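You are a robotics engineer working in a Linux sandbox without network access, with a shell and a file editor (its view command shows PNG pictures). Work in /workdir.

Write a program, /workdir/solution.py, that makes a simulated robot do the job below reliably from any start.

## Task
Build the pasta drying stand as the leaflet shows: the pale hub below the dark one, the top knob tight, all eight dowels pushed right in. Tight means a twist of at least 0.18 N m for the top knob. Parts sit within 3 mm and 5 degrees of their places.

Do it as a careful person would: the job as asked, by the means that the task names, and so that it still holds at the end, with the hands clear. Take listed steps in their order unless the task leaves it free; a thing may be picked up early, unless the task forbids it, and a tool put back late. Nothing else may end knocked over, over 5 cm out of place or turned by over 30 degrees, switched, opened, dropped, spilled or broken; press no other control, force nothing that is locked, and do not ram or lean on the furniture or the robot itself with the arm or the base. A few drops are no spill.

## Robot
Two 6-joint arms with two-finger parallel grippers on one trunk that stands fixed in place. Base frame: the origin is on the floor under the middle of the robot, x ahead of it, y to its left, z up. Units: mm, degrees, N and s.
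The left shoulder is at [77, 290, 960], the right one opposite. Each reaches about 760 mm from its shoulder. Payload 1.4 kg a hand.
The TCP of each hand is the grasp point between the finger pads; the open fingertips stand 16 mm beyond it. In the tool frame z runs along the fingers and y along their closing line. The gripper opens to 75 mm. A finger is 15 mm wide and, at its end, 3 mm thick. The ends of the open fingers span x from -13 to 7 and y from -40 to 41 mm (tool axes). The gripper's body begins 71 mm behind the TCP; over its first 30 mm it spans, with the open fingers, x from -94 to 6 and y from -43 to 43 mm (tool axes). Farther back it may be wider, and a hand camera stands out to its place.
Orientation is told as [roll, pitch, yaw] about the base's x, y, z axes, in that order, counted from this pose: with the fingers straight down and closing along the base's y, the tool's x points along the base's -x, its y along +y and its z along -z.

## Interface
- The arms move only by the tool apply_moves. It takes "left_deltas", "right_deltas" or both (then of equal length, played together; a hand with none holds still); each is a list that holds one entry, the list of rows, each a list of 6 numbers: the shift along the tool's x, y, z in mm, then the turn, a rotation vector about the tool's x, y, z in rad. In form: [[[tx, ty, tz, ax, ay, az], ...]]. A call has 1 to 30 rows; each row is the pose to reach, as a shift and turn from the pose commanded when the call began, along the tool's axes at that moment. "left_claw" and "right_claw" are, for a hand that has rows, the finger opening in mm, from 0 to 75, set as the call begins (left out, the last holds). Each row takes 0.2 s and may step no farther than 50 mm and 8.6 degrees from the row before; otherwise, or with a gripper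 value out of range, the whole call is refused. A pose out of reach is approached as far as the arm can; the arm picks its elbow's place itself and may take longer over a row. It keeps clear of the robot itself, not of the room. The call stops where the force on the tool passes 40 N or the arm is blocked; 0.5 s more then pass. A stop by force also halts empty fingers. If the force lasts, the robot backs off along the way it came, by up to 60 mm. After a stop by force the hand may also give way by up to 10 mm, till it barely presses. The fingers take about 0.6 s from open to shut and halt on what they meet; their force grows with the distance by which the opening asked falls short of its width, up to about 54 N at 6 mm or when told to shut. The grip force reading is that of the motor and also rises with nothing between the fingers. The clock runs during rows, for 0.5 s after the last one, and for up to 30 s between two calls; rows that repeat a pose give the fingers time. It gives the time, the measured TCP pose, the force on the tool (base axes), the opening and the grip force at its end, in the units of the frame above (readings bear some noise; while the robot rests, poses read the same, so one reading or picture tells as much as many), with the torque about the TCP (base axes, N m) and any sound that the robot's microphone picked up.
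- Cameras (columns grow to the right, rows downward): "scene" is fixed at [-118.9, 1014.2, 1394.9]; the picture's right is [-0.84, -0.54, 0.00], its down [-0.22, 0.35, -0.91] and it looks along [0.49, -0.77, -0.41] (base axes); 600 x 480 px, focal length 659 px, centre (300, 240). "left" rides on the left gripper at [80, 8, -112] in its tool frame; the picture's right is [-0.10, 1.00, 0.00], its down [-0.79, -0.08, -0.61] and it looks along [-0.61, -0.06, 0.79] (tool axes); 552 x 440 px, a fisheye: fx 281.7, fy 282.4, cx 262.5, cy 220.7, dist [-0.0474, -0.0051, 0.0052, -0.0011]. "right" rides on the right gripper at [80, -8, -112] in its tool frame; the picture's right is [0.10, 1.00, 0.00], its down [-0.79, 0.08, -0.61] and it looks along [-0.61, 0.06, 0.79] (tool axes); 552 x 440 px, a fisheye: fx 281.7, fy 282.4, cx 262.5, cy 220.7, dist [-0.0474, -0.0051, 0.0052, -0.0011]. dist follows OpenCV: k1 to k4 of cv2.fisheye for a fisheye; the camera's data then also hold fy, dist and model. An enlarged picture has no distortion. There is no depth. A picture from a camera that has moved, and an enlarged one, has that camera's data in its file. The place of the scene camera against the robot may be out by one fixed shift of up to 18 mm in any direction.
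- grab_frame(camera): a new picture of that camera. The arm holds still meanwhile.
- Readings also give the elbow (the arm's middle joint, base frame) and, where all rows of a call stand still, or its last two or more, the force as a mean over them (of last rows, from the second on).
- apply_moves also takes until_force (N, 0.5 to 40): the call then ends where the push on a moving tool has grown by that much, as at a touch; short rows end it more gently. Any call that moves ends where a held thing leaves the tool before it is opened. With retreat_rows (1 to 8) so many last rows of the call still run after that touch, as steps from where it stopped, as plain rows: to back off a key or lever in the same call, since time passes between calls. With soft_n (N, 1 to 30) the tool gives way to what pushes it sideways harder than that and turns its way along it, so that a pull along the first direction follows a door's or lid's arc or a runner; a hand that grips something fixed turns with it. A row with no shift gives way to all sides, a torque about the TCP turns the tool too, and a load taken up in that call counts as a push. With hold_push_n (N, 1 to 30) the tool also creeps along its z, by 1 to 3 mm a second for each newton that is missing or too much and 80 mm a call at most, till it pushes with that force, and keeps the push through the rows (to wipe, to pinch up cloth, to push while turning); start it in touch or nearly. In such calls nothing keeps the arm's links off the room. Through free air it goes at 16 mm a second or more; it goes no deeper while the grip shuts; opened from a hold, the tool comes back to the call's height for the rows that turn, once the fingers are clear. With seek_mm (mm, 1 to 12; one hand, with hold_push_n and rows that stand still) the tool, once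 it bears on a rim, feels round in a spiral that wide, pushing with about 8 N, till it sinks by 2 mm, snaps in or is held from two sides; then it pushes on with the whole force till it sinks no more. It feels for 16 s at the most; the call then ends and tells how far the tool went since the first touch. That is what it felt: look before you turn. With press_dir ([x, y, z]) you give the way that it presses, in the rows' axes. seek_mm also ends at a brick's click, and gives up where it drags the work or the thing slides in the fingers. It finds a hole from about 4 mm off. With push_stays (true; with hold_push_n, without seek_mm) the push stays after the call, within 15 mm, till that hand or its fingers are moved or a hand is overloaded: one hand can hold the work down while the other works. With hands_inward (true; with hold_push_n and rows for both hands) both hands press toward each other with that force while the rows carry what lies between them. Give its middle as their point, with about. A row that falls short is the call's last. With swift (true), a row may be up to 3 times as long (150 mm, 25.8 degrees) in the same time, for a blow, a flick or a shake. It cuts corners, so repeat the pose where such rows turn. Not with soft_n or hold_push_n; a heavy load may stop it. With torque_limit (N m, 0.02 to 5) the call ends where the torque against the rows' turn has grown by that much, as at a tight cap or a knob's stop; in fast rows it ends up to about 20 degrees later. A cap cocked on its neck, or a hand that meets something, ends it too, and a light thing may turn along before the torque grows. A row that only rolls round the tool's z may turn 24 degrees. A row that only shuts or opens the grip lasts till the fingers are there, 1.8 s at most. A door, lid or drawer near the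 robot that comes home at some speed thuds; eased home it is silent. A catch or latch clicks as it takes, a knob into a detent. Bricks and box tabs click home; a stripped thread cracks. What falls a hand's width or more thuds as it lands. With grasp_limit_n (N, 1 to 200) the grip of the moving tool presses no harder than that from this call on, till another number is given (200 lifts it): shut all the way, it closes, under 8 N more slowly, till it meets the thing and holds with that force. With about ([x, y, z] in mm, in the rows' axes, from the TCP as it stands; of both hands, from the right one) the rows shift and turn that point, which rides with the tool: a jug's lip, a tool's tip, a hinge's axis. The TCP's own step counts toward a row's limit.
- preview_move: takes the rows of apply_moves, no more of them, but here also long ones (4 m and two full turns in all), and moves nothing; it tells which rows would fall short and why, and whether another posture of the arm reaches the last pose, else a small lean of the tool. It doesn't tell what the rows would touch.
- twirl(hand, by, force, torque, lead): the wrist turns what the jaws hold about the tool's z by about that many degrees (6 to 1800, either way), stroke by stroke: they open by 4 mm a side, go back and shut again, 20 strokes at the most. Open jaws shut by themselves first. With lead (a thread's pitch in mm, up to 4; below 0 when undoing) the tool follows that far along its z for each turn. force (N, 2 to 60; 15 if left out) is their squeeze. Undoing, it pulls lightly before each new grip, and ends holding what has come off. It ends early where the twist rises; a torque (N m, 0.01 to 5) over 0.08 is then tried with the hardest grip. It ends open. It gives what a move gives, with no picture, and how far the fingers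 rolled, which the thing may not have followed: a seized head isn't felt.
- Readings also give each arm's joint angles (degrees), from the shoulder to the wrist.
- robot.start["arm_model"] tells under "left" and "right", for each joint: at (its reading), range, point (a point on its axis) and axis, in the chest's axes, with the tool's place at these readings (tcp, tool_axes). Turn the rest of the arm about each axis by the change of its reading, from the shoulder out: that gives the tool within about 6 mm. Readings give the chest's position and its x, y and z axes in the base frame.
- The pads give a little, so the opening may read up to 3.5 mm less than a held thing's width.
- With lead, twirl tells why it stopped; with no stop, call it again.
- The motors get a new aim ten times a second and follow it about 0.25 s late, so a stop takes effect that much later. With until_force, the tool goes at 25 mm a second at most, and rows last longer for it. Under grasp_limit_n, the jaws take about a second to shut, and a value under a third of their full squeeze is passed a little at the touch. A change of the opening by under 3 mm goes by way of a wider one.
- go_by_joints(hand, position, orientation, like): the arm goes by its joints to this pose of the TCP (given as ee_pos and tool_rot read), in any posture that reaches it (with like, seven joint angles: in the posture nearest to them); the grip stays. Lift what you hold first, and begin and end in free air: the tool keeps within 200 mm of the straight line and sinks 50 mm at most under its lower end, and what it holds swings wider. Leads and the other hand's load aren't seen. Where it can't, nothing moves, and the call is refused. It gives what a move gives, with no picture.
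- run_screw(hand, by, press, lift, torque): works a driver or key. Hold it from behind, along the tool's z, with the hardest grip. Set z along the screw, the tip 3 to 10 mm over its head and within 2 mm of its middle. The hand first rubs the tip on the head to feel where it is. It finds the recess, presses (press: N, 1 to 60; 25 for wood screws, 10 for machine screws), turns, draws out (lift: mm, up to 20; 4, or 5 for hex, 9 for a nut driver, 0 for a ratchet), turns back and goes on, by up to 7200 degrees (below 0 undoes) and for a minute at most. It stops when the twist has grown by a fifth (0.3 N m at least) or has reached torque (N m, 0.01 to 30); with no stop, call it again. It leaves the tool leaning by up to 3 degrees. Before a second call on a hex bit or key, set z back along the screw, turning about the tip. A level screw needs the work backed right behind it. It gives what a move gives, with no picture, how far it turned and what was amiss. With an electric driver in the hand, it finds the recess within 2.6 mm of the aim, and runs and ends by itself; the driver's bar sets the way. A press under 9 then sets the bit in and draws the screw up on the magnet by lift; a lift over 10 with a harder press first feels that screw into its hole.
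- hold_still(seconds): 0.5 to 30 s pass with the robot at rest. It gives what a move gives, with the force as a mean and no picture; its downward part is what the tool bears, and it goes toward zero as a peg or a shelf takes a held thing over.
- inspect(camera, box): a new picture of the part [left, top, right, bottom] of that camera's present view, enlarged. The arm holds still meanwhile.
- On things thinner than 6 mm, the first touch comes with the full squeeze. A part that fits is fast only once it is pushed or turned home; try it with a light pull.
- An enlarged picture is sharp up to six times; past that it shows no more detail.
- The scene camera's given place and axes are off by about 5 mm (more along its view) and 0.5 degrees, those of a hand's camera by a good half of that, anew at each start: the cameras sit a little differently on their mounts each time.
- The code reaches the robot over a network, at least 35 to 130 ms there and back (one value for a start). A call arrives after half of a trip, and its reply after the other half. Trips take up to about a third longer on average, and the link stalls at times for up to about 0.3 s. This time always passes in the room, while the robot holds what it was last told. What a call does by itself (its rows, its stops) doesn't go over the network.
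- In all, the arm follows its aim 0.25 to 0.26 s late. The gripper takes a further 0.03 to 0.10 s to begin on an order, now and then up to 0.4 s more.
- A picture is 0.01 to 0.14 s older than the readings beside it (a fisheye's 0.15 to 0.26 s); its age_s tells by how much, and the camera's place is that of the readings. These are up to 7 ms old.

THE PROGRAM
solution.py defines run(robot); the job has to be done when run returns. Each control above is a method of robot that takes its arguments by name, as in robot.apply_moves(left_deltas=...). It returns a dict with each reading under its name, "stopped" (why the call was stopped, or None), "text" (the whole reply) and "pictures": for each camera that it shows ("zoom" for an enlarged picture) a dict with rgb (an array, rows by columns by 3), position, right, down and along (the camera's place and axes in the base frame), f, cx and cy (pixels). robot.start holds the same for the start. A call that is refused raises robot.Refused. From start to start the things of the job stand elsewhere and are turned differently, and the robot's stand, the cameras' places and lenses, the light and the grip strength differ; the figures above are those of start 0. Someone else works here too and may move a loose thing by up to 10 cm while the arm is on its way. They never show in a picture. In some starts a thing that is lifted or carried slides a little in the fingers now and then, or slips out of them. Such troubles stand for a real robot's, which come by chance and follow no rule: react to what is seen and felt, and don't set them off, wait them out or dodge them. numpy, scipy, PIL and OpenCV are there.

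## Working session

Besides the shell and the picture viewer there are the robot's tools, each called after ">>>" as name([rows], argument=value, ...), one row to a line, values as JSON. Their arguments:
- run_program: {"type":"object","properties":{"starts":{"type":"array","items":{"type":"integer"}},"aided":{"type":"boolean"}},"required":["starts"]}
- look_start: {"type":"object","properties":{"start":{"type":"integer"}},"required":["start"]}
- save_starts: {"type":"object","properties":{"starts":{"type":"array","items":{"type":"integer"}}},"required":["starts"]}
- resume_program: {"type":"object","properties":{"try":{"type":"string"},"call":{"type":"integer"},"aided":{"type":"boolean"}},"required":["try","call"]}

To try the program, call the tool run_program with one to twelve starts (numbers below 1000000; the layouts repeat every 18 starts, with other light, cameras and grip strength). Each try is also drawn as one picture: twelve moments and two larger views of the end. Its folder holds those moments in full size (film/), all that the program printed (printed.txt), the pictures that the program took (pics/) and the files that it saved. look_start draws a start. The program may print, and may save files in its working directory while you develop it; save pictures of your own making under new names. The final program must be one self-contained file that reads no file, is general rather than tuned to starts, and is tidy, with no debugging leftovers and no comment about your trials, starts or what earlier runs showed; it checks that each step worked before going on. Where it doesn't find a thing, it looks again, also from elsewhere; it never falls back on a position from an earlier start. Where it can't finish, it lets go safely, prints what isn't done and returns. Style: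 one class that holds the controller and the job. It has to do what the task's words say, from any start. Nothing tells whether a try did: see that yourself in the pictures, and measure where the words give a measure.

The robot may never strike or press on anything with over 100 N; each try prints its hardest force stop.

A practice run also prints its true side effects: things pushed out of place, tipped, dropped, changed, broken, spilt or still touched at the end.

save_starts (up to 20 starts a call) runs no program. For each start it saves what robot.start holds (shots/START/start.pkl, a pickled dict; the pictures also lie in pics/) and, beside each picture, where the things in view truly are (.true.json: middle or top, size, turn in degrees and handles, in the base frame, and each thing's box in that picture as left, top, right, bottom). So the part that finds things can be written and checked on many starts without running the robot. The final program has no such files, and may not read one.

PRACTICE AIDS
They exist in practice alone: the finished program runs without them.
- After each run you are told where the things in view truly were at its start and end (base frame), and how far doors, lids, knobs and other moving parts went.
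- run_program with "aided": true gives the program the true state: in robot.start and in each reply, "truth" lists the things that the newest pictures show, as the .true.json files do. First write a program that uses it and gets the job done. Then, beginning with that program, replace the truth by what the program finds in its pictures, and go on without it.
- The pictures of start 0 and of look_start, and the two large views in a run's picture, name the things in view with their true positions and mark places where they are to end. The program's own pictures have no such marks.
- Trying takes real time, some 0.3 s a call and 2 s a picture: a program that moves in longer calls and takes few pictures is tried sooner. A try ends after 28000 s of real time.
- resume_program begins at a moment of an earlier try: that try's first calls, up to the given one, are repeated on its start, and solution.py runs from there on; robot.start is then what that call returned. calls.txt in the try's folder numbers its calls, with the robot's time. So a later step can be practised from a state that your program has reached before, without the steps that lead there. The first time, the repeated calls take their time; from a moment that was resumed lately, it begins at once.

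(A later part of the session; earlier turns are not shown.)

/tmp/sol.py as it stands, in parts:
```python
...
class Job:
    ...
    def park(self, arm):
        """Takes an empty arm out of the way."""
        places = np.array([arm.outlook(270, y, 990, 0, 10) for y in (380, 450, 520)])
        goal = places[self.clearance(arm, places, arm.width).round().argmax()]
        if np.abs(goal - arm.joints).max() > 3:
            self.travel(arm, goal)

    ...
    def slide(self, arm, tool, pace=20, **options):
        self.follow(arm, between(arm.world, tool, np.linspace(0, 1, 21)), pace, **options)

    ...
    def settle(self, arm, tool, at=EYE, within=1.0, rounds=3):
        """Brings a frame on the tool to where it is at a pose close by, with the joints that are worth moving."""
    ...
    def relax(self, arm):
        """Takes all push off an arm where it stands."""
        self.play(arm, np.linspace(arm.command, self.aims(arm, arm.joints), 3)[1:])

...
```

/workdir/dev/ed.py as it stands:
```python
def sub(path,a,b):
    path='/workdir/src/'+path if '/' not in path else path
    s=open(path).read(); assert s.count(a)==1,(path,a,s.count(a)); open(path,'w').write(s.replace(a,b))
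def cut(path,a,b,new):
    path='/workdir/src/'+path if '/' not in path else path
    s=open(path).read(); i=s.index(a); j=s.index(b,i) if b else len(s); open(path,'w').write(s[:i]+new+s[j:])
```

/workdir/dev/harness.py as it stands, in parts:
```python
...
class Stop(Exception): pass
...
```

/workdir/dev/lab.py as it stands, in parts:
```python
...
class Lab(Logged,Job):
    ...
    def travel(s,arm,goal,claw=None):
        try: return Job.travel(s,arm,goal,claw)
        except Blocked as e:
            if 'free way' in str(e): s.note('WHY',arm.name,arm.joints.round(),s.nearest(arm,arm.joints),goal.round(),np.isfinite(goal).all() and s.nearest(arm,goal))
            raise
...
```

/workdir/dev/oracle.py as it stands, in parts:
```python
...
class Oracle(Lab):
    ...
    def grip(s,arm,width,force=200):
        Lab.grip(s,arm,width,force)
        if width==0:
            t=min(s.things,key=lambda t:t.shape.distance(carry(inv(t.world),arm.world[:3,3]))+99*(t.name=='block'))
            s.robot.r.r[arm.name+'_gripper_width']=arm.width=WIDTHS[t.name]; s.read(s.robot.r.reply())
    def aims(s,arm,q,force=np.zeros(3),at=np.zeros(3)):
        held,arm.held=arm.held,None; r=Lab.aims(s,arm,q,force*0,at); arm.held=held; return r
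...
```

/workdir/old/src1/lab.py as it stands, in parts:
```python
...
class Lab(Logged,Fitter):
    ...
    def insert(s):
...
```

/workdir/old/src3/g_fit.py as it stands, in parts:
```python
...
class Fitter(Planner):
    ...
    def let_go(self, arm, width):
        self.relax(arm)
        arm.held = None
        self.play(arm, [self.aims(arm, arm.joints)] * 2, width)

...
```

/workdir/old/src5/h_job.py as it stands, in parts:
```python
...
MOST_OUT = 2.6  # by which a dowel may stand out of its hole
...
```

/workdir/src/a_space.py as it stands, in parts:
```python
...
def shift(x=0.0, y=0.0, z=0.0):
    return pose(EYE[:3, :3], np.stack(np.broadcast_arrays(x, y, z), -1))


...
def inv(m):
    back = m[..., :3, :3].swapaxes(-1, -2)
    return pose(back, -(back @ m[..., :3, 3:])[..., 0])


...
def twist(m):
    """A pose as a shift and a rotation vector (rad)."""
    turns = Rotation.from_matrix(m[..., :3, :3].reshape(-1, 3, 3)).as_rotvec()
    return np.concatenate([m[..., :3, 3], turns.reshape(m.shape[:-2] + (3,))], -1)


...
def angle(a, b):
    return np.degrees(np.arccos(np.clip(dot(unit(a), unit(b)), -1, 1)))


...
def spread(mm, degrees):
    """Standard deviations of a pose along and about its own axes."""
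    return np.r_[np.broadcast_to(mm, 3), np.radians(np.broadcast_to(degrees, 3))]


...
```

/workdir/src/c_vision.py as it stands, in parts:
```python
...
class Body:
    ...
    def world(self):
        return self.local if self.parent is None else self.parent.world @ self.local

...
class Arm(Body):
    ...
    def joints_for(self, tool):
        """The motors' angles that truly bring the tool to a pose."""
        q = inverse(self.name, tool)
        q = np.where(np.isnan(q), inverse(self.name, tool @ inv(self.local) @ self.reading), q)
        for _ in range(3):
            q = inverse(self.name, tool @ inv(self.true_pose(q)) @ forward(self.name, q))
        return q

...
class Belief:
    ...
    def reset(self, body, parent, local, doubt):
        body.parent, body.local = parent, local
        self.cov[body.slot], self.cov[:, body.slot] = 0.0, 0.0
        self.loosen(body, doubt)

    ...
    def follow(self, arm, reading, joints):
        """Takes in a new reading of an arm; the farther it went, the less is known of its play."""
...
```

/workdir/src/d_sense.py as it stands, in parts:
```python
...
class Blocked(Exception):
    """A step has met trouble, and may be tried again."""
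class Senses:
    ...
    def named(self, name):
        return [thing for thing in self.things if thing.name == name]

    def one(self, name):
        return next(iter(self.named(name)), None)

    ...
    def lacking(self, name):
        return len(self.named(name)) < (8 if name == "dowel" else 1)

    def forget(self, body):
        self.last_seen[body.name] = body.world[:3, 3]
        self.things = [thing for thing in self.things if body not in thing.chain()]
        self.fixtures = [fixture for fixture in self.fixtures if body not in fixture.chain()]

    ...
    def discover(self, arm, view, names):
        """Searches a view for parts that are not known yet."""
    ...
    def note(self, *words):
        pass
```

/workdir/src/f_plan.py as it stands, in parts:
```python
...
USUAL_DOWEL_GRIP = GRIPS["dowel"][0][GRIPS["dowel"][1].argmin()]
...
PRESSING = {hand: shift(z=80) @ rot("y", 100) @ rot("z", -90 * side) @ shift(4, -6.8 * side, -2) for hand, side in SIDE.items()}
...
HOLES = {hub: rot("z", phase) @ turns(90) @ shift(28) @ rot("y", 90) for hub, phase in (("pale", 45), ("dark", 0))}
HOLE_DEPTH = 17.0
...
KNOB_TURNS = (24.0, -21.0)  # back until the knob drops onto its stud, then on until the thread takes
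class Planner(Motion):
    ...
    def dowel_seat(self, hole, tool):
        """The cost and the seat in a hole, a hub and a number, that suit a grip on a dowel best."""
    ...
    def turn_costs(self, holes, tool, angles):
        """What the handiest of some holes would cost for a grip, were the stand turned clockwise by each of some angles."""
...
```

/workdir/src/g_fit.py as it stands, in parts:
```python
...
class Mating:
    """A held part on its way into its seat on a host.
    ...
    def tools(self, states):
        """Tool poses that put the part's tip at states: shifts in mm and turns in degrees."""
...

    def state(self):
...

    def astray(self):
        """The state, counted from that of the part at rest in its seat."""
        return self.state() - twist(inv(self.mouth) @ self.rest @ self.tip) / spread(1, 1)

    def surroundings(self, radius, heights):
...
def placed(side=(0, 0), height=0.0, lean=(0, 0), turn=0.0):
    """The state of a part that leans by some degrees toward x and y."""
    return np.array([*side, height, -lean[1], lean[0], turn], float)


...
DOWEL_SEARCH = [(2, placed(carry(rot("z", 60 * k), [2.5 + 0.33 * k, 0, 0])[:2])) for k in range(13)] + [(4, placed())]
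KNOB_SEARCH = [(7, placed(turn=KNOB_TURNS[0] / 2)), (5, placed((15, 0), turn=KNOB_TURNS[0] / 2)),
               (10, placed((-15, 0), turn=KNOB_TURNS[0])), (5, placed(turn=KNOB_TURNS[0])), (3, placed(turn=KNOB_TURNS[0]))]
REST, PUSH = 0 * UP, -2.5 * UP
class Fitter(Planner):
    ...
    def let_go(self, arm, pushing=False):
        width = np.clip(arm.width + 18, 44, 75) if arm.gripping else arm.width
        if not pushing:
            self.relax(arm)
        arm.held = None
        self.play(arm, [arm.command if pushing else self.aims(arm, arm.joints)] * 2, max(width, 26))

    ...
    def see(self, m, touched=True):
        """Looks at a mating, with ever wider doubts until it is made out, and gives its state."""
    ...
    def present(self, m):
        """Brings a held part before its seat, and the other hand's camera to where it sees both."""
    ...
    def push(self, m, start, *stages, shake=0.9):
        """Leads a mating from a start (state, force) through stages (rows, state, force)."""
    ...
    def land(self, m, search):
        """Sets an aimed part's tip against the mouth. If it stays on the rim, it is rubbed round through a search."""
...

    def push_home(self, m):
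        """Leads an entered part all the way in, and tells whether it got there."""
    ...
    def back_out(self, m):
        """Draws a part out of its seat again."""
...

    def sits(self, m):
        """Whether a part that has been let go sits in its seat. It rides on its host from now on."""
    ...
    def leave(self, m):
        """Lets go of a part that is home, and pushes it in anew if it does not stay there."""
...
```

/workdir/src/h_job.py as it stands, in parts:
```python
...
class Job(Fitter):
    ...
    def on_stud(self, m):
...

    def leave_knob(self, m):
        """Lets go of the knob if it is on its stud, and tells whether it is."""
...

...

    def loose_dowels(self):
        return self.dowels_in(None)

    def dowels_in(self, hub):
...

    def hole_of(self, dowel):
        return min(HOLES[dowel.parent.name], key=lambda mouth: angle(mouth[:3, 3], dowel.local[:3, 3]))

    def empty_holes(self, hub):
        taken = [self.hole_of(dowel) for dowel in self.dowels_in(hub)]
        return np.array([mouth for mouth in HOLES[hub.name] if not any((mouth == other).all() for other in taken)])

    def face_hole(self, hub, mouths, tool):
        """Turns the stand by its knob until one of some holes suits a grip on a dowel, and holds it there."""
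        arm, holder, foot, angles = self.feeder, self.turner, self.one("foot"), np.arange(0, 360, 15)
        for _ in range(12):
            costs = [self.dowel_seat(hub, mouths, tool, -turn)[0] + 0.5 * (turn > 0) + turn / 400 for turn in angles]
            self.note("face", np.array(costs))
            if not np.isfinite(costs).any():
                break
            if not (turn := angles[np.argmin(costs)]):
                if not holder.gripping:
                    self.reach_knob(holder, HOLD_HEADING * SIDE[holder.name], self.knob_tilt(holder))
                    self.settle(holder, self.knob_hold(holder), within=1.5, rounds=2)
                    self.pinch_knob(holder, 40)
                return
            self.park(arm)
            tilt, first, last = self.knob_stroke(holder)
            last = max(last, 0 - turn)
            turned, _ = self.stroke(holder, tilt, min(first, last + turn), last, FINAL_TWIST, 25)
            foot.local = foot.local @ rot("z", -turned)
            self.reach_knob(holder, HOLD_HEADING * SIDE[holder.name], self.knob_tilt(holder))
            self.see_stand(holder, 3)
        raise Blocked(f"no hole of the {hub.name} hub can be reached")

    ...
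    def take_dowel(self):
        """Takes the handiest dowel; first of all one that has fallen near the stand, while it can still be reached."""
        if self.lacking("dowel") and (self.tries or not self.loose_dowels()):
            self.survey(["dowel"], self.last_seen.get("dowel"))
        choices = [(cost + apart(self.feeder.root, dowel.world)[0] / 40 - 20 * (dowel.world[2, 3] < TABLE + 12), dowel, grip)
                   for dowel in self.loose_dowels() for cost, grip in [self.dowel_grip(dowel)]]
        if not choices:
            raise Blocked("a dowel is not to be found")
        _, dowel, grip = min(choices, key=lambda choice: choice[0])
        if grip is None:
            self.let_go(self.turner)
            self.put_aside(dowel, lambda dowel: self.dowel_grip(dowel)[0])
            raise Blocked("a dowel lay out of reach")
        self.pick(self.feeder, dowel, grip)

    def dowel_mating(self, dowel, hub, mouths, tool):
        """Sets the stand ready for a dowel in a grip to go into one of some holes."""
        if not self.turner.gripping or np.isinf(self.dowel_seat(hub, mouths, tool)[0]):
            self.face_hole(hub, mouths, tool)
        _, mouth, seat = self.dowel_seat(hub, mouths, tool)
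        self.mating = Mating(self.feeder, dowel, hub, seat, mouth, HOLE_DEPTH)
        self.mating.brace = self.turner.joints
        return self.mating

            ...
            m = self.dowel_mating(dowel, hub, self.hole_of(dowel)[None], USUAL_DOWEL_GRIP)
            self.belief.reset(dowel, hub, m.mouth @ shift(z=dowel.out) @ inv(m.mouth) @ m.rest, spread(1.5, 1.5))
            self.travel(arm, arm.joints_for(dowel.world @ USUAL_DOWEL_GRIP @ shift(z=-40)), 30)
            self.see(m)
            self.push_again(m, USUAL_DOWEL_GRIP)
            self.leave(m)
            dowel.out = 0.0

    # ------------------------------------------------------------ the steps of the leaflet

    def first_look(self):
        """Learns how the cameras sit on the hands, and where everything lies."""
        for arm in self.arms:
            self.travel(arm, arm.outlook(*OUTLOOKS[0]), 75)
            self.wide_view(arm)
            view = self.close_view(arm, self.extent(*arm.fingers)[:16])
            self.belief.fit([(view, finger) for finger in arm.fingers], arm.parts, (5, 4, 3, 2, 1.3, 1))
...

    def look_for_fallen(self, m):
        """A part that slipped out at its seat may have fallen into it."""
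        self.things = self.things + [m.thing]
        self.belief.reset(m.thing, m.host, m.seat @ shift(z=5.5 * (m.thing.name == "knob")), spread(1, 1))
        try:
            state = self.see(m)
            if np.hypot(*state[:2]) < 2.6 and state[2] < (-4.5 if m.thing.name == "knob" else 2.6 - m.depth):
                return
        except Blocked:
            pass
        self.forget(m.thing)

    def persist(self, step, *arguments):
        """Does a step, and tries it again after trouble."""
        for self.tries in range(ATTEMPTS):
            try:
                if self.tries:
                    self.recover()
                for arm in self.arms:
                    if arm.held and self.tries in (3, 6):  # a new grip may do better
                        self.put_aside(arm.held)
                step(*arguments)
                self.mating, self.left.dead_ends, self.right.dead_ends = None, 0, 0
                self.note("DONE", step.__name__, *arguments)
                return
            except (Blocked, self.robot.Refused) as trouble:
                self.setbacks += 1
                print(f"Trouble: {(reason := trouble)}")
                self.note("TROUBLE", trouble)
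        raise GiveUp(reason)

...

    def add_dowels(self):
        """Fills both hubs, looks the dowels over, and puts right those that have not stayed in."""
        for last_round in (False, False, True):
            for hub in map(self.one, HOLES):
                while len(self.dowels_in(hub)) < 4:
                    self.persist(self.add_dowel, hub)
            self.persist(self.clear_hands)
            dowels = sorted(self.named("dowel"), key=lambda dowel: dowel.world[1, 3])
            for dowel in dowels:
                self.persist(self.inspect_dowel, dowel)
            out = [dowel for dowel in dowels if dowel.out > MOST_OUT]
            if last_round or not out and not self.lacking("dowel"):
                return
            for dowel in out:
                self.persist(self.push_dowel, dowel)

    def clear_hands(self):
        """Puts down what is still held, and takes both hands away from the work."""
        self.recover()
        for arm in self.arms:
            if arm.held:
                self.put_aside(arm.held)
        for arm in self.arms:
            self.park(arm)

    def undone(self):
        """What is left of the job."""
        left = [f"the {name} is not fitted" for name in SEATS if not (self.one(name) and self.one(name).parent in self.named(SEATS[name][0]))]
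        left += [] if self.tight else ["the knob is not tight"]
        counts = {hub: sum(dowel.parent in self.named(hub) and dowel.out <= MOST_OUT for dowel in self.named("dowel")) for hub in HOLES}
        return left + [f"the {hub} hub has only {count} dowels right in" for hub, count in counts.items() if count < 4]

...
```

```bash
cd /workdir; cat src/b_shapes.py; cat dev/lab.py dev/harness.py dev/oracle.py dev/orc.sh dev/stub.py
```

```text
from a_space import *


# ---------------------------------------------------------------- colours

TABLE_RGB = np.array([78.6, 95.0, 111.0])
# Hue (degrees, in the plane of log red/green and log blue/green) and the saturation from which a colour counts.
COLOURS = {"wood": (-58, 0.13), "dark": (-42, 0.10), "green": (-151, 0.2), "red": (-6, 0.4), "blue": (140, 0.36),
           "white": (0, -1), "steel": (0, -1), "hand": (0, -1), "table": (140, 0.06)}
HUES = np.array(list(COLOURS.values()), np.float32)
INDEX = {name: i for i, name in enumerate(COLOURS)}


def likeness(rgb, colour):
    """How well pixels match a colour (its INDEX), from 0 to 1."""
    green = rgb[..., 1] + 3
    a, b = np.log((rgb[..., 0] + 3) / green), np.log((rgb[..., 2] + 3) / green)
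    hue, least = np.radians(HUES[colour, 0]), HUES[colour, 1]
    along, across = a * np.cos(hue) + b * np.sin(hue), b * np.cos(hue) - a * np.sin(hue)
    off = np.square(across / (0.08 + 0.35 * np.abs(along)))
    tinted = np.clip((along - least) / 0.1, 0, 1) * np.exp(-np.minimum(off * off, 30))
    bright = np.clip((green - 70) / 40, 0, 1)
    shade = np.select([colour == INDEX["hand"], colour == INDEX["white"]], [1 - bright, bright], 1.0)
    return np.where(least > 0, tinted, np.exp(-np.minimum(np.square((a * a + b * b) / 0.15 ** 2), 30)) * shade)


# ---------------------------------------------------------------- shapes

def polygon(radius, sides, phase=0.0):
    a = np.radians(phase + 360.0 / sides * np.arange(sides))
    return radius * np.c_[np.cos(a), np.sin(a)]


def rectangle(width, height):
    return np.array([[1, 1], [-1, 1], [-1, -1], [1, -1]]) * [width / 2, height / 2]


class Shape:
    """A part as points along its rounded edges (for the cameras), convex solids and a filling of balls."""
    CORNER, RIM, FLANK = range(3)

    def __init__(self, colour, step=2.0):
        self.colour, self.step = colour, step
        self.rows, self.solids, self.corners, self.balls = np.zeros((0, 15)), [], [], np.zeros((0, 4))

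    def paint(self, colour):
        self.colour = colour
        return self

    def fill(self, radius, x=0.0, y=0.0, z=0.0):
        centres = np.transpose(grid(x, y, z))
        self.balls = np.vstack([self.balls, np.c_[centres, np.full(len(centres), radius)]])
        return self

    def add(self, at, centre, tangent, n1, n2, radius, kind):
        vectors = [np.broadcast_to(v, centre.shape) @ at[:3, :3].T for v in (tangent, n1, n2)]
        extra = np.tile([radius, kind, INDEX[self.colour]], (len(centre), 1))
        self.rows = np.vstack([self.rows, np.hstack([carry(at, centre), *vectors, extra])])

    def line(self, at, a, b, n1, n2, radius, kind):
        a, b, n1, n2 = (np.asarray(v, float) for v in (a, b, n1, n2))
        length = np.linalg.norm(b - a)
        along = np.linspace(1.2 / length, 1 - 1.2 / length, max(int(length / self.step), 4))[:, None]
        inset = radius * (n1 + n2) / (1 + n1 @ n2) if kind == self.CORNER else 0
        self.add(at, a + along * (b - a) - inset, unit(b - a), n1, n2, radius, kind)

    def hull(self, points, inset=0.0):
        planes = np.unique(ConvexHull(points).equations.round(4), axis=0)
        self.solids.append(np.c_[planes[:, :3], -planes[:, 3] - inset])
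        self.corners.append(np.asarray(points, float))
        return self

    def solid(self, outline, z0, z1, at=EYE, inset=0.0):
        return self.hull(carry(at, np.vstack([np.c_[outline, np.full(len(outline), z)] for z in (z0, z1)])), inset)

    def prism(self, outline, z0, z1, bevel=0.5, at=EYE, convex=True):
        outline = np.asarray(outline, float)
        d = unit(np.roll(outline, -1, 0) - outline)
        for i, (a, b) in enumerate(zip(outline, np.roll(outline, -1, 0))):
            n, before = [d[i, 1], -d[i, 0], 0], [d[i - 1, 1], -d[i - 1, 0], 0]
            self.line(at, [*a, z0], [*b, z0], n, [0, 0, -1], bevel, self.CORNER)
            self.line(at, [*a, z1], [*b, z1], n, [0, 0, 1], bevel, self.CORNER)
            self.line(at, [*a, z0], [*a, z1], n, before, bevel, self.CORNER)
        return self.solid(outline, z0, z1, at, 0.3 * bevel) if convex else self

    def circle(self, radius):
        ring = polygon(1.0, max(int(6.3 * radius / self.step), 28))
        return np.c_[ring, np.zeros(len(ring))], np.c_[-ring[:, 1], ring[:, 0], np.zeros(len(ring))]

    def cylinder(self, radius, z0, z1, bevels=(0.4, 0.4)):
        out, tangent = self.circle(radius)
        for z, up, bevel in ((z0, -1, bevels[0]), (z1, 1, bevels[1])):
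            self.add(EYE, out * (radius - bevel) + [0, 0, z - up * bevel], tangent, out, [0, 0, up], bevel, self.CORNER)
        ends = [0, 0, z0 + bevels[0]], [0, 0, z1 - bevels[1]]
        for a, b in (ends, ends[::-1]):
            self.line(EYE, a, b, [0, 0, 0], [0, 0, 0], radius, self.FLANK)
        return self.solid(polygon(radius, 12), z0 + bevels[0] / 3, z1 - bevels[1] / 3)

    def round_hole(self, radius, at):
        out, tangent = self.circle(radius)
        self.add(at, out * radius, tangent, [0, 0, 1], -out, 0.0, self.RIM)
        return self

    def square_hole(self, width, at):
        corners = np.c_[rectangle(width, width), np.zeros(4)]
        for a, b in zip(corners, np.roll(corners, -1, 0)):
            self.line(at, a, b, [0, 0, 1], -unit(a + b), 0.0, self.RIM)
        return self

    def bore(self, width, height):
        return self.square_hole(width, shift(z=height / 2)).square_hole(width, rot("x", 180) @ shift(z=height / 2))

    def outline(self, eye):
        """The edge points that face an eye: places, tangents, the way out of the material, colours and kinds.

        The kind is 0 on the outline, 1 on a crease between two faces in sight and 2 on a hole's rim."""
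        centre, tangent, n1, n2 = (self.rows[:, i:i + 3] for i in (0, 3, 6, 9))
        radius, kind = self.rows[:, 12], self.rows[:, 13]
        ray = eye - centre
        across = ray - dot(ray, tangent)[:, None] * tangent
        side = unit(np.cross(tangent, ray))
        a, b = dot(unit(ray), n1), dot(unit(ray), n2)
        corner, rim, flank = (kind == k for k in (self.CORNER, self.RIM, self.FLANK))
        side *= np.where(dot(side, np.where(rim[:, None], n2, n1 + n2)) < 0, -1, 1)[:, None]
        crease = corner & (a > 0) & (b > 0)
        near = (radius / np.maximum(np.linalg.norm(across, axis=1), radius + 1e-6))[:, None]
        out = np.where(crease[:, None], unit(n1 + n2), side * np.sqrt(1 - near ** 2) + unit(across) * near)
        keep = flank | rim & (a > 0.15) | corner & (np.maximum(a, b) > 0) & ~(
            crease & ((radius > 1.6) | (np.minimum(a, b) < 0.08)))
        points = centre + radius[:, None] * out
        return points[keep], tangent[keep], side[keep], self.rows[keep, 14].astype(int), (crease + 2 * rim)[keep]

    def hides(self, points, eye, margin=-0.1):
        """Which of the points lie behind the solids, grown by a margin, as seen from an eye."""
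        hidden = np.zeros(len(points), bool)
        for planes in self.solids:
            start = points @ planes[:, :3].T - planes[:, 3] - margin
            end = planes[:, :3] @ eye - planes[:, 3] - margin
            if (end < 0).all() or ((end > 0) & (start.min(0) > 0)).any():
                continue
            cut = start / np.where(np.abs(start - end) < 1e-9, 1e-9, start - end)
            enter = np.where(start > 0, np.where(end > 0, 2.0, cut), 0.0).max(1)
            leave = np.where((start <= 0) & (end > 0), cut, 1.0).min(1)
            hidden |= enter < leave
        return hidden

    def distance(self, points):
        """A lower bound for the points' distance from the solids."""
        return np.min([(points @ planes[:, :3].T - planes[:, 3]).max(-1) for planes in self.solids], 0)


def bar(notch_up):
    at = rot("x", 90 if notch_up else -90)
    shape = Shape("wood").prism([[-130, -15], [130, -15], [130, 15], [22.35, 15], [22.35, 0], [-22.35, 0],
                                 [-22.35, 15], [-130, 15]], -22, 22, 0.5, at, convex=False)
    for x, y, width, height in ((0, -7.5, 260, 15), (76.2, 0, 107.6, 30), (-76.2, 0, 107.6, 30)):
        shape.solid(rectangle(width, height) + [x, y], -22, 22, at)
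    return shape.square_hole(18.65, shift(z=0 if notch_up else 15)).fill(15, np.linspace(-118, 118, 13), (-10, 10))


def hub(colour, phase):
    shape = Shape(colour, 1.5).prism(polygon(28 / np.cos(np.pi / 8), 8, 22.5), -14, 14, 0.4).bore(14.5, 28)
    for k in range(4):
        shape.round_hole(5.32, rot("z", phase + 90 * k) @ shift(28) @ rot("y", 90))
    return shape.fill(14, (-12, 12), (-12, 12))


def finger(side):
    """Sections of a finger: place along the tool, back edge, inner and outer face."""
    sections = ((16, -2.95, 0, 3.45), (-11.23, -29.2, 1.17, 8.16), (-40, -54, 3.05, 20.1), (-55, -94, 3, 25),
                (-66, -94, 3, 25))
    rings = [np.array([[6.4, side * inner, z], [6.4, side * outer, z], [back, side * outer, z], [back, side * inner, z]])
             for z, back, inner, outer in sections]
    shape = Shape("hand", 1.5)
    for k, (a, b) in enumerate(zip(rings, rings[1:])):
        shape.hull(np.vstack([a, b]))
        normals = [unit(np.cross(b[j] - a[j], a[(j + 1) % 4] - a[j])) * side for j in range(4)]
        for j in (0, 1, 3) if k < 2 else ():
            shape.line(EYE, a[j], b[j], normals[j], normals[j - 1], 0.3, Shape.CORNER)
        if k == 0:
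            shape.line(EYE, a[0] - [0, side * 0.7, 0], a[1] + [0, side * 0.7, 0], normals[0], [0, 0, 1], 0.3,
                       Shape.CORNER)
    for radius, x, y, z in ((2, (-1, 4.5), 1.8, 14), (2.7, (-11, -4, 3.7), 3, 4), (3.6, (-25, -12, 3), 4.6, -11),
                            (6, (-35, -17, 0), 8, -25), (9, (-45, -24, -3), 11.5, -40),
                            (11, (-83, -57, -31, -5), 14, -59)):
        shape.fill(radius, x, side * y, z)
    return shape


CAMERA_BALL = np.array([83, 0, -120, 22])
BARS, HUBS = ("foot", "cross"), ("pale", "dark")
SHAPES = {
    "foot": bar(True).round_hole(4.3, shift(105, 0, 15)),
    "cross": bar(False),
    "post": Shape("wood").prism(rectangle(18, 18), -28.5, 0, 0.8).prism(rectangle(26, 26), 0, 160, 1.7)
    .prism(rectangle(14, 14), 160, 265).paint("steel").cylinder(2.8, 265, 279.5)
    .fill(9, z=-19.5).fill(13, z=np.linspace(13, 147, 8)).fill(7, z=np.linspace(170, 272, 9)),
    "rod": Shape("wood").cylinder(4, -70, 30).paint("blue").cylinder(8, 30, 70, (1.5, 4))
    .fill(4, z=np.linspace(-66, 26, 9)).fill(8, z=(38, 50, 62)),
    "block": Shape("wood").prism(rectangle(50, 50), -15, 15).round_hole(4.75, shift(z=15)),
    "pale": hub("wood", 45),
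    "dark": hub("dark", 0),
    "spacer": Shape("green", 1.5).cylinder(15.78, -20, 20).bore(14.5, 40).fill(15.8, z=(-4, 4)),
    "disc": Shape("white", 1.5).cylinder(23.9, -5, 5, (0.8, 0.8)).bore(14.9, 10).fill(5, (-14, 0, 14), (-14, 0, 14)),
    "knob": Shape("red", 1.5).cylinder(11.8, 0, 17, (0.5, 0.1)).cylinder(16.9, 17, 31, (0.3, 5)).fill(15.5, z=15.5),
    "dowel": Shape("wood").cylinder(5, -80, 80, (1.4, 1.4)).fill(5, z=np.linspace(-75, 75, 13)),
    "rails": Shape("dark").solid(rectangle(16, 44) + [9, 0], 42, 58).solid(rectangle(16, 44) + [9, 0], -58, -42),
    "trunk": Shape("hand").solid(rectangle(410, 890), 0, 866, shift(-40)).solid(polygon(68, 10), 0, 1020, shift(60, 300))
    .solid(polygon(68, 10), 0, 1020, shift(60, -300)),
    "finger+": finger(1),
    "finger-": finger(-1),
    "palm": Shape("hand").solid(rectangle(95, 94), -85, -63, shift(-42)).solid(polygon(29, 10), -195, -80, shift(-44))
    .solid(rectangle(30, 30), -135, -108, shift(88))
    .fill(12, (-78, -44, -6), (-36, 0, 36), -76).fill(31, -44, 0, (-105, -140, -175))
    .fill(19, *CAMERA_BALL[:3]).fill(12, (0, 25, 50), 0, -130),
}
from harness import *
from h_job import *
class Lab(Logged,Job):
    def note(s,kind,*w):
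        if kind=='track':
            views,met,missed=w; s.snap(views); kind='wide' if views and views[0].dist is not None else 'look'
            w=(' '.join('%s:%s%.0f'%(g.view.camera.parent.name[0],g.body.name[:3],100*g.share()) for g in s.sightings if g.body in met),*(['MISSED']+[b.name for b in missed] if missed else []))
        if kind=='DONE':
            w=[getattr(x,'name',x) for x in w]+['cpu %.0f'%time.process_time(),time.strftime('%H:%M')]; s.done=getattr(s,'done',0)+1; s.checkpoint('%02d'%s.done)
        if kind=='TROUBLE':
            s.checkpoint('trouble%d'%s.robot.n); w=(*w,'<',*[f.name for f in traceback.extract_tb(w[0].__traceback__)[1:]])
        Logged.note(s,kind,*w)
    def nearest(s,arm,q):
        al=s.things+s.fixtures+[s.other(arm)]
        c=[(round(float(s.clearance(arm,q,arm.width,s.load(arm),ignore=[o for o in al if o is not t])),1),t.name) for t in al]
        return min(c)
    def travel(s,arm,goal,claw=None):
        try: return Job.travel(s,arm,goal,claw)
        except Blocked as e:
            if 'free way' in str(e): s.note('WHY',arm.name,arm.joints.round(),s.nearest(arm,arm.joints),goal.round(),np.isfinite(goal).all() and s.nearest(arm,goal))
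            raise
def fresh(robot):
    pickle.dump(robot.start,open('start.pkl','wb')); return Lab(Counting(robot))
import sys,os,re,pickle,time,traceback
os.environ['OMP_NUM_THREADS']=os.environ['OPENBLAS_NUM_THREADS']='1'
sys.path[:0]=['/workdir/src','/workdir/dev']
from util import *
RECORD=True
def replies(path):
    f=open(path,'rb'); L=[]
    while True:
        try: L.append(pickle.load(f))
        except EOFError: return L
class Counting:
    """counts calls, like calls.txt"""
    def __init__(s,robot,n=0): s.__dict__.update(r=robot,n=n,start=robot.start,Refused=robot.Refused,last=None)
    def __getattr__(s,k):
        f=getattr(s.r,k)
        def g(*a,**kw):
            s.n+=1; s.last=f(*a,**kw)
            if RECORD: pickle.dump((s.n,k,kw,s.last),open('replies.pkl','ab'))
            return s.last
        return g
def start_no(): return int(re.search(r'start(\d+)',os.getcwd()).group(1))
class Logged:
    def note(s,kind,*w):
        if kind=='play':
            arm,n,o=w; r=s.reply; o={k:v for k,v in o.items() if 'deltas' not in k}
            w=(arm.name[0],n,o or '','F',np.round(r[arm.name+'_wrist_force'],0),'w',arm.width,'at',arm.world[:3,3].round(1),(r['stopped'] or '').replace('; the commanded pose is now the measured one','')[8:])
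            extra=[l for l in r['text'].replace(r['stopped'] or '@','').split('\n') if not re.match(r'\s*(t:|left_|right_|chest|truth|(left|right) joints allow)',l) and l.strip()]
            if extra: w+=('|',' '.join(extra)[:400])
        if kind=='identify': s.snap([w[-1]],'id'); w=w[:-1]
        with open('log.txt','a') as f: print(s.robot.n,'%.1f'%s.reply['t'],kind,*w,file=f)
    def __getstate__(s): return {k:v for k,v in vars(s).items() if k!='robot'}
    def checkpoint(s,name,**more):
        s.sightings=[]
        pickle.dump((s,s.robot.n,more),open(f'ck_{name}.pkl','wb')); s.note('CHECKPOINT',name)
    def snap(s,views,tag=''):
        if views:
            ims=[draw(v,s.sightings) for v in views]
            cv2.imwrite('z%03d%s.jpg'%(s.robot.n,tag),np.hstack([cv2.resize(i,(i.shape[1]*560//i.shape[0],560)) for i in ims]))
def resume(robot,path):
    J,n,more=pickle.load(open(os.path.join('/workdir/runs',path),'rb')); J.robot=Counting(robot,n)
    for a in J.arms: vars(a).setdefault('dead_ends',0)
    vars(J).setdefault('moved',False)
    for t in J.things: vars(t).setdefault('out',0.0)
    if getattr(J,'mating',None): vars(J.mating).setdefault('rest',J.mating.seat)
    return J,more
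class Stop(Exception): pass
class Replay:
    """feeds recorded replies back, whatever is asked; raises Stop after call `last`"""
    Refused=type('Refused',(Exception,),{})
    def __init__(s,run,last=10**9,skip=0):
        global RECORD; RECORD=False
        s.L=[x for x in replies(f'/workdir/runs/{run}/replies.pkl') if skip<x[0]<=last]; s.start=None
        d='/tmp/start'+run.split('start')[1]; os.makedirs(d,exist_ok=True); os.chdir(d); os.system('rm -f *')
        if os.path.exists(f'/workdir/runs/{run}/start.pkl'): s.start=pickle.load(open(f'/workdir/runs/{run}/start.pkl','rb'))
    def __getattr__(s,k):
        def g(**kw):
            if not s.L: raise Stop
            n,kk,_,r=s.L.pop(0); assert kk==k,(n,kk,k); return r
        return g
class Hybrid:
    """replays recorded calls skip+1..last of a run, then goes on with the robot"""
    def __init__(s,robot,run,skip,last):
        s.__dict__.update(r=robot,start=robot.start,Refused=robot.Refused,L=[x for x in replies(f'/workdir/runs/{run}/replies.pkl') if skip<x[0]<=last])
    def __getattr__(s,k):
        def g(**kw):
            if not s.L: return getattr(s.r,k)(**kw)
            n,kk,old,r=s.L.pop(0); assert kk==k,(n,kk,k)
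            for key in old:
                if 'deltas' in key: assert np.abs(np.array(old[key])[0,-1]-np.array(kw[key])[0,-1]).max()<0.05,(n,'differs')
            return r
        return g
"""offline flow test: no physics, vision believed. usage: oracle.py RUN (uses RUN/ck_01.pkl)"""
from blind import *
import lab
from lab import *
class Oracle(Lab):
    def checkpoint(s,name,**k): s.sightings=[]; pickle.dump((s,s.robot.n,{}),open(f'ck_{name}.pkl','wb'))
    def snap(s,*a): pass
    def first_look(s): pass
    def wide_view(s,arm): s.steady(); s.robot.hold_still(seconds=0); return View(s.start_pic,arm.camera)
    def close_view(s,arm,points,margin=12):
        s.steady(); seen=carry(inv(arm.camera.world),points); px=arm.lens.project(seen)
        if not (arm.lens.contains(px)&(seen[:,2]>10)).any(): s.note('OUT OF SIGHT',arm.name); return None
        return s.wide_view(arm)
    def track(s,views,bodies):
        s.belief.cov=s.belief.cov*0+np.eye(len(s.belief.cov))*1e-7
        class G:
            kind=np.zeros(1)
            def __init__(g,b): g.body=b
        s.sightings=[G(b) for b in bodies]; return set(bodies),set()
    def discover(s,*a): pass
    def survey(s,*a,**k): pass
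    def grip(s,arm,width,force=200):
        Lab.grip(s,arm,width,force)
        if width==0:
            t=min(s.things,key=lambda t:t.shape.distance(carry(inv(t.world),arm.world[:3,3]))+99*(t.name=='block'))
            s.robot.r.r[arm.name+'_gripper_width']=arm.width=WIDTHS[t.name]; s.read(s.robot.r.reply())
    def aims(s,arm,q,force=np.zeros(3),at=np.zeros(3)):
        held,arm.held=arm.held,None; r=Lab.aims(s,arm,q,force*0,at); arm.held=held; return r
    def push(s,m,start,*stages,shake=.9):
        r=Lab.push(s,m,start,*stages,shake=shake); return r
    def drag(s,m,level,*a):
        Lab.drag(s,m,level,*a); s.slide(m.arm,m.tools(placed(height=level-(15 if m.thing.name=='cross' else 6))))
    def land(s,m,search):
        Lab.land(s,m,search); s.slide(m.arm,m.tools(placed(height=-6))); return m.state()
import e_move; e_move.FRICTION=e_move.FRICTION*1e-3
def make(path):
    k=int(path.split('start')[1].split('/')[0]); d=f'/tmp/oracle/start{k}' if 'tmp' not in path else '/tmp/start%d'%k; os.makedirs(d,exist_ok=True); os.chdir(d); os.system('rm -f *')
    R=Blind(k%18); s,_=resume(R,path); s.__class__=Oracle; s.start_pic=R.start['pictures']['left']
    for a in s.arms: R.T[a.name]=forward(a.name,a.command); R.r[a.name+'_gripper_width']=a.width
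    def hook(R,o):
        if 'torque_limit' in o and not s.tight and (inv(s.one('disc').world)@s.one('knob').world)[2,3]<5.2: return 'torque'
    R.hook=hook
    return s
if __name__=='__main__':
  import builtins; say=print; h_job=sys.modules['h_job']; h_job.print=lambda *a:0
  for path in sys.argv[1:]:
    s=make(path+'/ck_01.pkl'); t=time.process_time()
    try: s.build(); s.clear_hands(); res='ok'
    except GiveUp as e: res='GIVE UP %s'%e
    say('==',path,res,'calls',s.robot.n,'t %.0f'%s.reply['t'],'cpu %.0f'%(time.process_time()-t),flush=True)
    os.system(r"grep 'plan \|aside\|SIGHT' log.txt | cut -d' ' -f3- | sed 's/\(\.[0-9]\)[0-9]*/\1/; s/plan //' | tr '\n' '|' | cut -c1-600; grep 'TROUBLE\|WHY' log.txt | sed 's/  */ /g; s/\([0-9]\)\. /\1 /g' | cut -d' ' -f1,3- | head -${N:-6}")
#!/bin/bash
cd /workdir; printf '%s\n' "$@" | xargs -P2 -I{} sh -c 'timeout 1500 python3 dev/oracle.py {} > /tmp/o_{}.txt 2>&1'; for r in "$@"; do cat /tmp/o_$r.txt; done
import sys; sys.path.insert(0,'/workdir/dev')
from lab import *
def run(robot):
    s=fresh(robot)
    try: s.run(); print('calls',s.robot.n)
    except Exception: s.checkpoint('crash'); print(traceback.format_exc()[-600:])
```

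```bash
cd /workdir; sed -n 28,80p src/d_sense.py; cat dev/ed.py; cat build.py; diff old/src5/h_job.py src/h_job.py
```

```text
    "cross": [Rest(["wood"], shift(z=37), (38, 50), 180)],
    "pale": [Rest(["wood"], shift(z=28) @ ON_SIDE, (18, 38), 180, turns(45, 90))],
    "dowel": [Rest(["wood"], shift(z=height) @ ON_SIDE, (height,), 180) for height in (5, 35)],
}
NAMES = [*LYING, "rod"]
ROD_IN_BLOCK = shift(z=63)
# Where a hand stands to look over the table: x, y and z, its heading and its tilt.
OUTLOOKS = [(290, 380, 1000, 8, 5), (300, 150, 1000, -15, 5), (420, 150, 1050, -10, 22), (420, 380, 1050, 5, 22),
            (400, 30, 1030, -35, 22), (500, 260, 1000, 0, 30), (330, 500, 1000, 30, 8), (230, 260, 1000, -10, 0),
            (480, 470, 980, 25, 30), (500, 80, 1000, -25, 35), (330, -10, 1000, -45, 10), (380, 280, 1020, 0, 12)]


class GiveUp(Exception):
    """The job cannot go on."""


class Blocked(Exception):
    """A step has met trouble, and may be tried again."""


class Senses:
    def __init__(self, robot):
        self.robot, self.belief, self.things, self.fixtures = robot, Belief(), [], [Body("trunk")]
        self.left, self.right = self.arms = Arm("left"), Arm("right")
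        for arm in self.arms:
            self.belief.enlist(arm, arm.first_doubt())
            self.belief.enlist(arm.camera, spread(2.5, 0.4))
        self.blue, self.paper = np.zeros((2, len(MAP_X), len(MAP_Y)), np.uint8)
        self.moved, self.last_seen, self.sightings, self.setbacks, self.tries = False, {}, [], 0, 0
        self.table, self.site, self.mating, self.tight, self.pressed = None, None, None, False, set()
        self.feeder, self.turner = self.arms
        self.read(robot.start)
        for arm in self.arms:
            arm.camera.local = inv(arm.reading) @ camera_pose(robot.start["pictures"][arm.name])

    # ------------------------------------------------------------ what is known

    def read(self, reply):
        self.reply = reply
        for arm in self.arms:
            turn = Rotation.from_euler("xyz", reply[arm.name + "_tool_rot"], degrees=True).as_matrix()
            reading = pose(turn, reply[arm.name + "_ee_pos"]) @ DOWN
            joints, told = inverse(arm.name, reading), np.delete(reply[arm.name + "_joint angles"], 2)
            self.belief.follow(arm, reading, joints if np.abs(joints - told).max() < 1 else told)
            arm.width = reply[arm.name + "_gripper_width"]
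            for finger, side in zip(arm.fingers, (1, -1)):
                finger.local = shift(y=side * arm.width / 2)
        return reply

    def other(self, arm):
        return self.right if arm is self.left else self.left

    def named(self, name):
def sub(path,a,b):
    path='/workdir/src/'+path if '/' not in path else path
    s=open(path).read(); assert s.count(a)==1,(path,a,s.count(a)); open(path,'w').write(s.replace(a,b))
def cut(path,a,b,new):
    path='/workdir/src/'+path if '/' not in path else path
    s=open(path).read(); i=s.index(a); j=s.index(b,i) if b else len(s); open(path,'w').write(s[:i]+new+s[j:])
"""joins src/*.py into one file with one job class. usage: build.py [target]"""
import re,sys,glob,ast
head,body=[],[]
for path in sorted(glob.glob('/workdir/src/[a-h]_*.py')):
    s=open(path).read()
    s=re.sub(r'^from [a-h]_\w+ import \*\n','',s,flags=re.M)
    m=re.search(r'^class (Senses|Motion|Planner|Fitter|Job)\b.*:\n',s,flags=re.M)
    if m: s,b=s[:m.start()],s[m.end():]; body.append(b.strip('\n'))
    head.append(s.strip('\n'))
b='\n\n'.join(body)
b=b.replace('    def note(self, *words):\n        pass\n\n','')
b=re.sub(r'^ *self\.note\(.*\)\n','',b+'\n',flags=re.M)
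out='\n\n\n'.join(head)+'\n\n\nclass Job:\n    """Holds the robot and what is known of the scene, and builds the stand."""\n\n'+b+'\n\ndef run(robot):\n    Job(robot).run()\n'
assert 'note(' not in out
ast.parse(out)
open(sys.argv[1] if len(sys.argv)>1 else '/workdir/solution.py','w').write(out)
print(len(out.splitlines()),'lines, longest',max(map(len,out.splitlines())))
4d3
< MOST_OUT = 2.6  # by which a dowel may stand out of its hole
76,77c75,77
<         if np.greater(apart(planned, bar.world), (20, 10)).any():
<             raise Blocked("the stand has moved")
---
>         seen = bar in self.observe([arm], self.extent(bar), [bar], self.riders(self.one("foot"))) or self.tries > 3
>         if not seen or np.greater(apart(planned, bar.world), (20, 10)).any():
>             raise Blocked("the stand is not where it was")
83a84,87
>     def on_stud(self, m):
>         state = self.see(m)
>         return state[2] < -4.5 and np.hypot(*state[:2]) < 4
> 
86c90
<         if self.see(m)[2] > -4.5:
---
>         if not self.on_stud(m):
94,95c98
<         back, on = KNOB_TURNS
<         for search in (0, 0, 1.5):
---
>         for _ in range(3):
97,104c100,101
<             state = self.land(m, search)
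<             aim = placed(height=state[2] - 1)
<             state = self.push(m, (aim, PUSH), (7, turned := aim + placed(turn=back), PUSH), (3, turned, PUSH))
<             if state[2] < -3 and self.see(m)[2] < -4.5:
<                 turning = [placed(height=m.state()[2], turn=turn) for turn in np.linspace(back, on, 10)]
<                 self.follow(m.arm, m.tools(np.array(turning)), 30, PUSH)
<                 if self.leave_knob(m):
<                     return
---
>             if (state := self.land(m, KNOB_SEARCH))[2] < -3 and self.on_stud(m):
>                 heading = state[5] + np.degrees(twist(inv(m.frame) @ ...))
```

```bash
cd /workdir; cat > /tmp/e1.py <<'EOF'
import sys; sys.path.insert(0,'/workdir/dev')
from ed import *
sub('h_job.py','''            if (state := self.land(m, KNOB_SEARCH))[2] < -3 and self.on_stud(m):
                heading = state[5] + np.degrees(twist(inv(m.frame) @ ...))
''','''            if self.land(m, KNOB_SEARCH)[2] < -3 and self.on_stud(m):
                start, end = (placed(height=m.state()[2], turn=turn) for turn in (m.state()[5], KNOB_TURNS[1]))
                self.follow(m.arm, m.tools(np.linspace(start, end, 10)), 30, PUSH)
                if self.leave_knob(m):
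                    return
''')
cut('h_job.py','    def loose_dowels(self):','            self.note("face"','''    def hole_of(self, dowel):
        return dowel.parent, angle(HOLES[dowel.parent.name][:, :3, 3], dowel.local[:3, 3]).argmin()

    def empty_holes(self, hub):
        return [(hub, number) for number in range(4) if (hub, number) not in map(self.hole_of, self.dowels_in(hub))]

    def face_hole(self, holes, tool):
        """Turns the stand by its knob until one of some holes suits a grip on a dowel, and holds it there."""
        arm, holder, foot, angles = self.feeder, self.turner, self.one("foot"), np.arange(0, 360, 15)
        for _ in range(12):
            costs = self.turn_costs(holes, tool, angles) + 0.5 * (angles > 0) + angles / 400
''')
sub('h_job.py','''raise Blocked(f"no hole of the {hub.name} hub can be reached")''','''raise Blocked("the hole for a dowel cannot be reached")''')
sub('h_job.py','''(self.tries or not self.loose_dowels()):''','''(self.tries or not self.dowels_in(None)):''')
sub('h_job.py','''for dowel in self.loose_dowels() for''','''for dowel in self.dowels_in(None) for''')
cut('h_job.py','    def dowel_mating(self','    # ------------------------------------------------------------ the steps','''    def dowel_mating(self, dowels, tool):
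        """Sets the stand ready for a grip to reach one of some holes, each of which is given with its dowel."""
        if not self.turner.gripping or np.isinf(self.turn_costs(dowels, tool, [0])[0]):
            self.face_hole(dowels, tool)
        hub, number = hole = min(dowels, key=lambda hole: self.dowel_seat(hole, tool)[0])
        seat = self.dowel_seat(hole, tool)[1]
        self.mating = Mating(self.feeder, dowels[hole], hub, seat, HOLES[hub.name][number], HOLE_DEPTH)
        self.mating.brace = self.turner.joints
        return self.mating

    def add_dowel(self, hub):
        arm, holes = self.feeder, self.empty_holes(hub)
        if not holes:
            return
        if not arm.held:
            self.face_hole(holes, USUAL_DOWEL_GRIP)
            self.take_dowel()
        self.present(m := self.dowel_mating(dict.fromkeys(holes, arm.held), inv(arm.held.local)))
        for _ in range(3):
            self.aim(m)
            aim = placed(height=self.land(m, DOWEL_SEARCH)[2])
            deeper = aim - placed(height=5)
            if self.push(m, (aim, PUSH), (4, deeper, PUSH), (3, deeper, PUSH))[2] < -6 and self.push_home(m):
                return self.leave(m)
            self.back_out(m)
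            self.see(m)
        raise Blocked("the dowel does not go in")

    def unpressed(self):
        return {self.hole_of(dowel): dowel for dowel in self.named("dowel") if dowel.parent and dowel not in self.pressed}

    def press_dowel(self):
        """Presses the handiest of the dowels that wait for it right in, by its end. One that is gone is forgotten."""
        arm, touch, off = self.feeder, PRESSING[self.feeder.name], placed(height=8)
        if arm.width > 5:
            self.park(arm)
            self.grip(arm, 2)
        self.face_hole(self.unpressed(), touch)
        m = self.dowel_mating(self.unpressed(), touch)
        m.touch, rest, level = touch, m.resting(), placed(height=-HOLE_DEPTH)
        self.belief.reset(m.thing, m.host, m.rest, spread(1, 1))
        self.travel(arm, arm.joints_for(m.tools(rest + 3 * off)))
        try:
            self.see(m)
        except Blocked:
            if self.tries < 2:
                raise
            return self.forget(m.thing)
        self.note("PRESS", m.host.name, m.astray(), m.thing.world[:3, 3].round())
        for _ in range(2):
            self.slide(arm, m.tools(before := m.state() + off))
            self.settle(arm, m.tools(before), within=2, rounds=1)
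            self.push(m, (before, REST), (4, rest, PUSH), (4, level, PUSH), (3, level, 1.3 * PUSH), (4, rest, PUSH),
                      (2, rest, REST), (4, rest + 2.5 * off, REST))
            self.relax(self.turner)
            if (home := self.sits(m)) or self.tries > 2:
                self.pressed[m.thing] = home
                return
        raise Blocked("a dowel does not stay right in")

''')
cut('h_job.py','    def look_for_fallen','    def persist','''    def look_for_fallen(self, m):
        """A part that slipped out at its seat may have fallen into it."""
        usual, most = {"knob": (5.5, 9), "dowel": (0, 8)}.get(m.thing.name, (0, 2.6))  # by which it stands out
        self.things = self.things + [m.thing]
        self.belief.reset(m.thing, m.host, m.rest @ shift(z=usual), spread(1, 1))
        try:
            self.see(m)
            if np.hypot(*m.astray()[:2]) < 2.6 and m.astray()[2] < most:
                return
        except Blocked:
            pass
        self.forget(m.thing)

''')
sub('h_job.py','''            except (Blocked, self.robot.Refused) as trouble:
''','''            except GiveUp:
                raise
            except Exception as trouble:
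''')
cut('h_job.py','    def add_dowels(self):','    def clear_hands','''    def add_dowels(self):
        """Fills both hubs. The dowels work loose while the stand is handled, so each is pressed in again at the end."""
        for _ in range(3):
            for hub in map(self.one, HOLES):
                while self.empty_holes(hub):
                    self.persist(self.add_dowel, hub)
            self.pressed = {}
            while self.unpressed():
                self.persist(self.press_dowel)
            if not self.lacking("dowel"):
                return

''')
sub('h_job.py','''and dowel.out <= MOST_OUT for dowel''','''and self.pressed.get(dowel, False) for dowel''')
sub('d_sense.py','None, None, None, False, set()','None, None, None, False, {}')
sub('g_fit.py','''    def astray(self):
        """The state, counted from that of the part at rest in its seat."""
        return self.state() - twist(inv(self.mouth) @ self.rest @ self.tip) / spread(1, 1)
''','''    def resting(self):
        """The state of the part at rest in its seat."""
        return twist(inv(self.mouth) @ self.rest @ self.tip) / spread(1, 1)

    def astray(self):
        return self.state() - self.resting()
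''')
sub('g_fit.py','''        width = np.clip(arm.width + 18, 44, 75) if arm.gripping else arm.width
''','''        width = np.clip(arm.width + 18, 44, 75) if arm.gripping else None
''')
sub('g_fit.py','''self.aims(arm, arm.joints)] * 2, max(width, 26))''','''self.aims(arm, arm.joints)] * 2, width)''')
sub('/workdir/dev/harness.py','class Stop(Exception)','class Stop(BaseException)')
sub('/workdir/dev/harness.py','''    for t in J.things: vars(t).setdefault('out',0.0)
    if getattr(J,'mating',None): vars(J.mating).setdefault('rest',J.mating.seat)
''','''    if not isinstance(vars(J).get('pressed'),dict): J.pressed={}
    if getattr(J,'mating',None): vars(J.mating).setdefault('rest',J.mating.seat); vars(J.mating).setdefault('touch',None)
''')
sub('/workdir/dev/lab.py','''w=(*w,'<',''','''w=(*w,type(w[0]).__name__,'<',''')
sub('/workdir/dev/oracle.py','''    def discover(s,*a): pass
''','''    def discover(s,*a): pass
    def gauge(s,*a): pass
''')
EOF
python3 /tmp/e1.py && grep -n "def angle" -A4 src/a_space.py; grep -n "def keep_up" -A3 src/d_sense.py; cat dev/blind.py; time bash dev/orc.sh 037_start16 037_start17
```

```text
83:def angle(a, b):
84-    return np.degrees(np.arccos(np.clip(dot(unit(a), unit(b)), -1, 1)))
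85-
86-
87-def unit(v):
161:    def keep_up(self, views, bodies):
162-        """Tracks bodies, and searches for the stand if its bars and hubs show that it has been turned or pushed."""
163-        met, missed = self.track(views, bodies)
164-        edged = {thing for thing in self.riders(self.one("foot")) if thing.name in BARS + HUBS}
from harness import *
import harness
harness.RECORD=False
class Blind:
    """kinematic stand-in: no physics, grey pictures"""
    Refused=type('Refused',(Exception,),{})
    def __init__(s,k):
        s.start=pickle.load(open(f'/workdir/shots/{k}/start.pkl','rb')); s.r=dict(s.start,text='',stopped=None); s.t=0
        s.T={h:pose(Rotation.from_euler('xyz',s.r[h+'_tool_rot'],degrees=True).as_matrix(),s.r[h+'_ee_pos'])@DOWN for h in SIDE}; s.hook=None
    def reply(s,stopped=None):
        r=dict(s.r,t=s.t,stopped=stopped)
        for h,T in s.T.items():
            q=inverse(h,T); assert leeway(q)>-0.5,(h,q); q=q+[0,.15,.1,0,0,0]; T=forward(h,q)
            r[h+'_ee_pos']=T[:3,3]; r[h+'_tool_rot']=Rotation.from_matrix((T@DOWN)[:3,:3]).as_euler('xyz',degrees=True); r[h+'_joint angles']=np.insert(q,2,0); r[h+'_mean force']=[0,0,0]
        return r
    def apply_moves(s,**o):
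        n=0
        for h in SIDE:
            if h+'_claw' in o: assert 0<=o[h+'_claw']<=75; s.r[h+'_gripper_width']=o[h+'_claw']
            if h+'_deltas' in o:
                P=untwist(np.array(o[h+'_deltas'][0])); n=len(P); assert 1<=n<=30
                mm,deg=apart(np.concatenate([EYE[None],P[:-1]]),P); assert mm.max()<=50 and deg.max()<=8.6,(mm.max(),deg.max())
                s.T[h]=s.T[h]@P[-1]
        s.t+=n*.2+.6
        return s.reply(s.hook(s,o) if s.hook else None)
    def go_by_joints(s,hand,position,orientation):
        s.T[hand]=pose(Rotation.from_euler('xyz',orientation,degrees=True).as_matrix(),position)@DOWN; s.t+=1; return s.reply()
    def hold_still(s,seconds): s.t+=seconds; return s.reply()
    def grab_frame(s,camera): return dict(s.reply(),pictures={camera:s.start['pictures'][camera]})
    def inspect(s,camera,box): return dict(s.reply(),pictures={'zoom':s.start['pictures'][camera]})
== 037_start16 ok calls 1164 t 1360 cpu 59
cross left 1.6|post right 1.4|rod right 1.0|pale right 1.6|spacer right 1.7|dark right 1.2|disc right 2.6|knob right 0.7|
== 037_start17 ok calls 1222 t 1468 cpu 60
cross left 1.2|post right 1.4|rod right 0.7|pale right 1.7|spacer left 2.2|dark right 1.5|disc left 2.8|knob right 1.0|
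real	1m1.814s
user	1m59.535s
sys	0m0.738s
```

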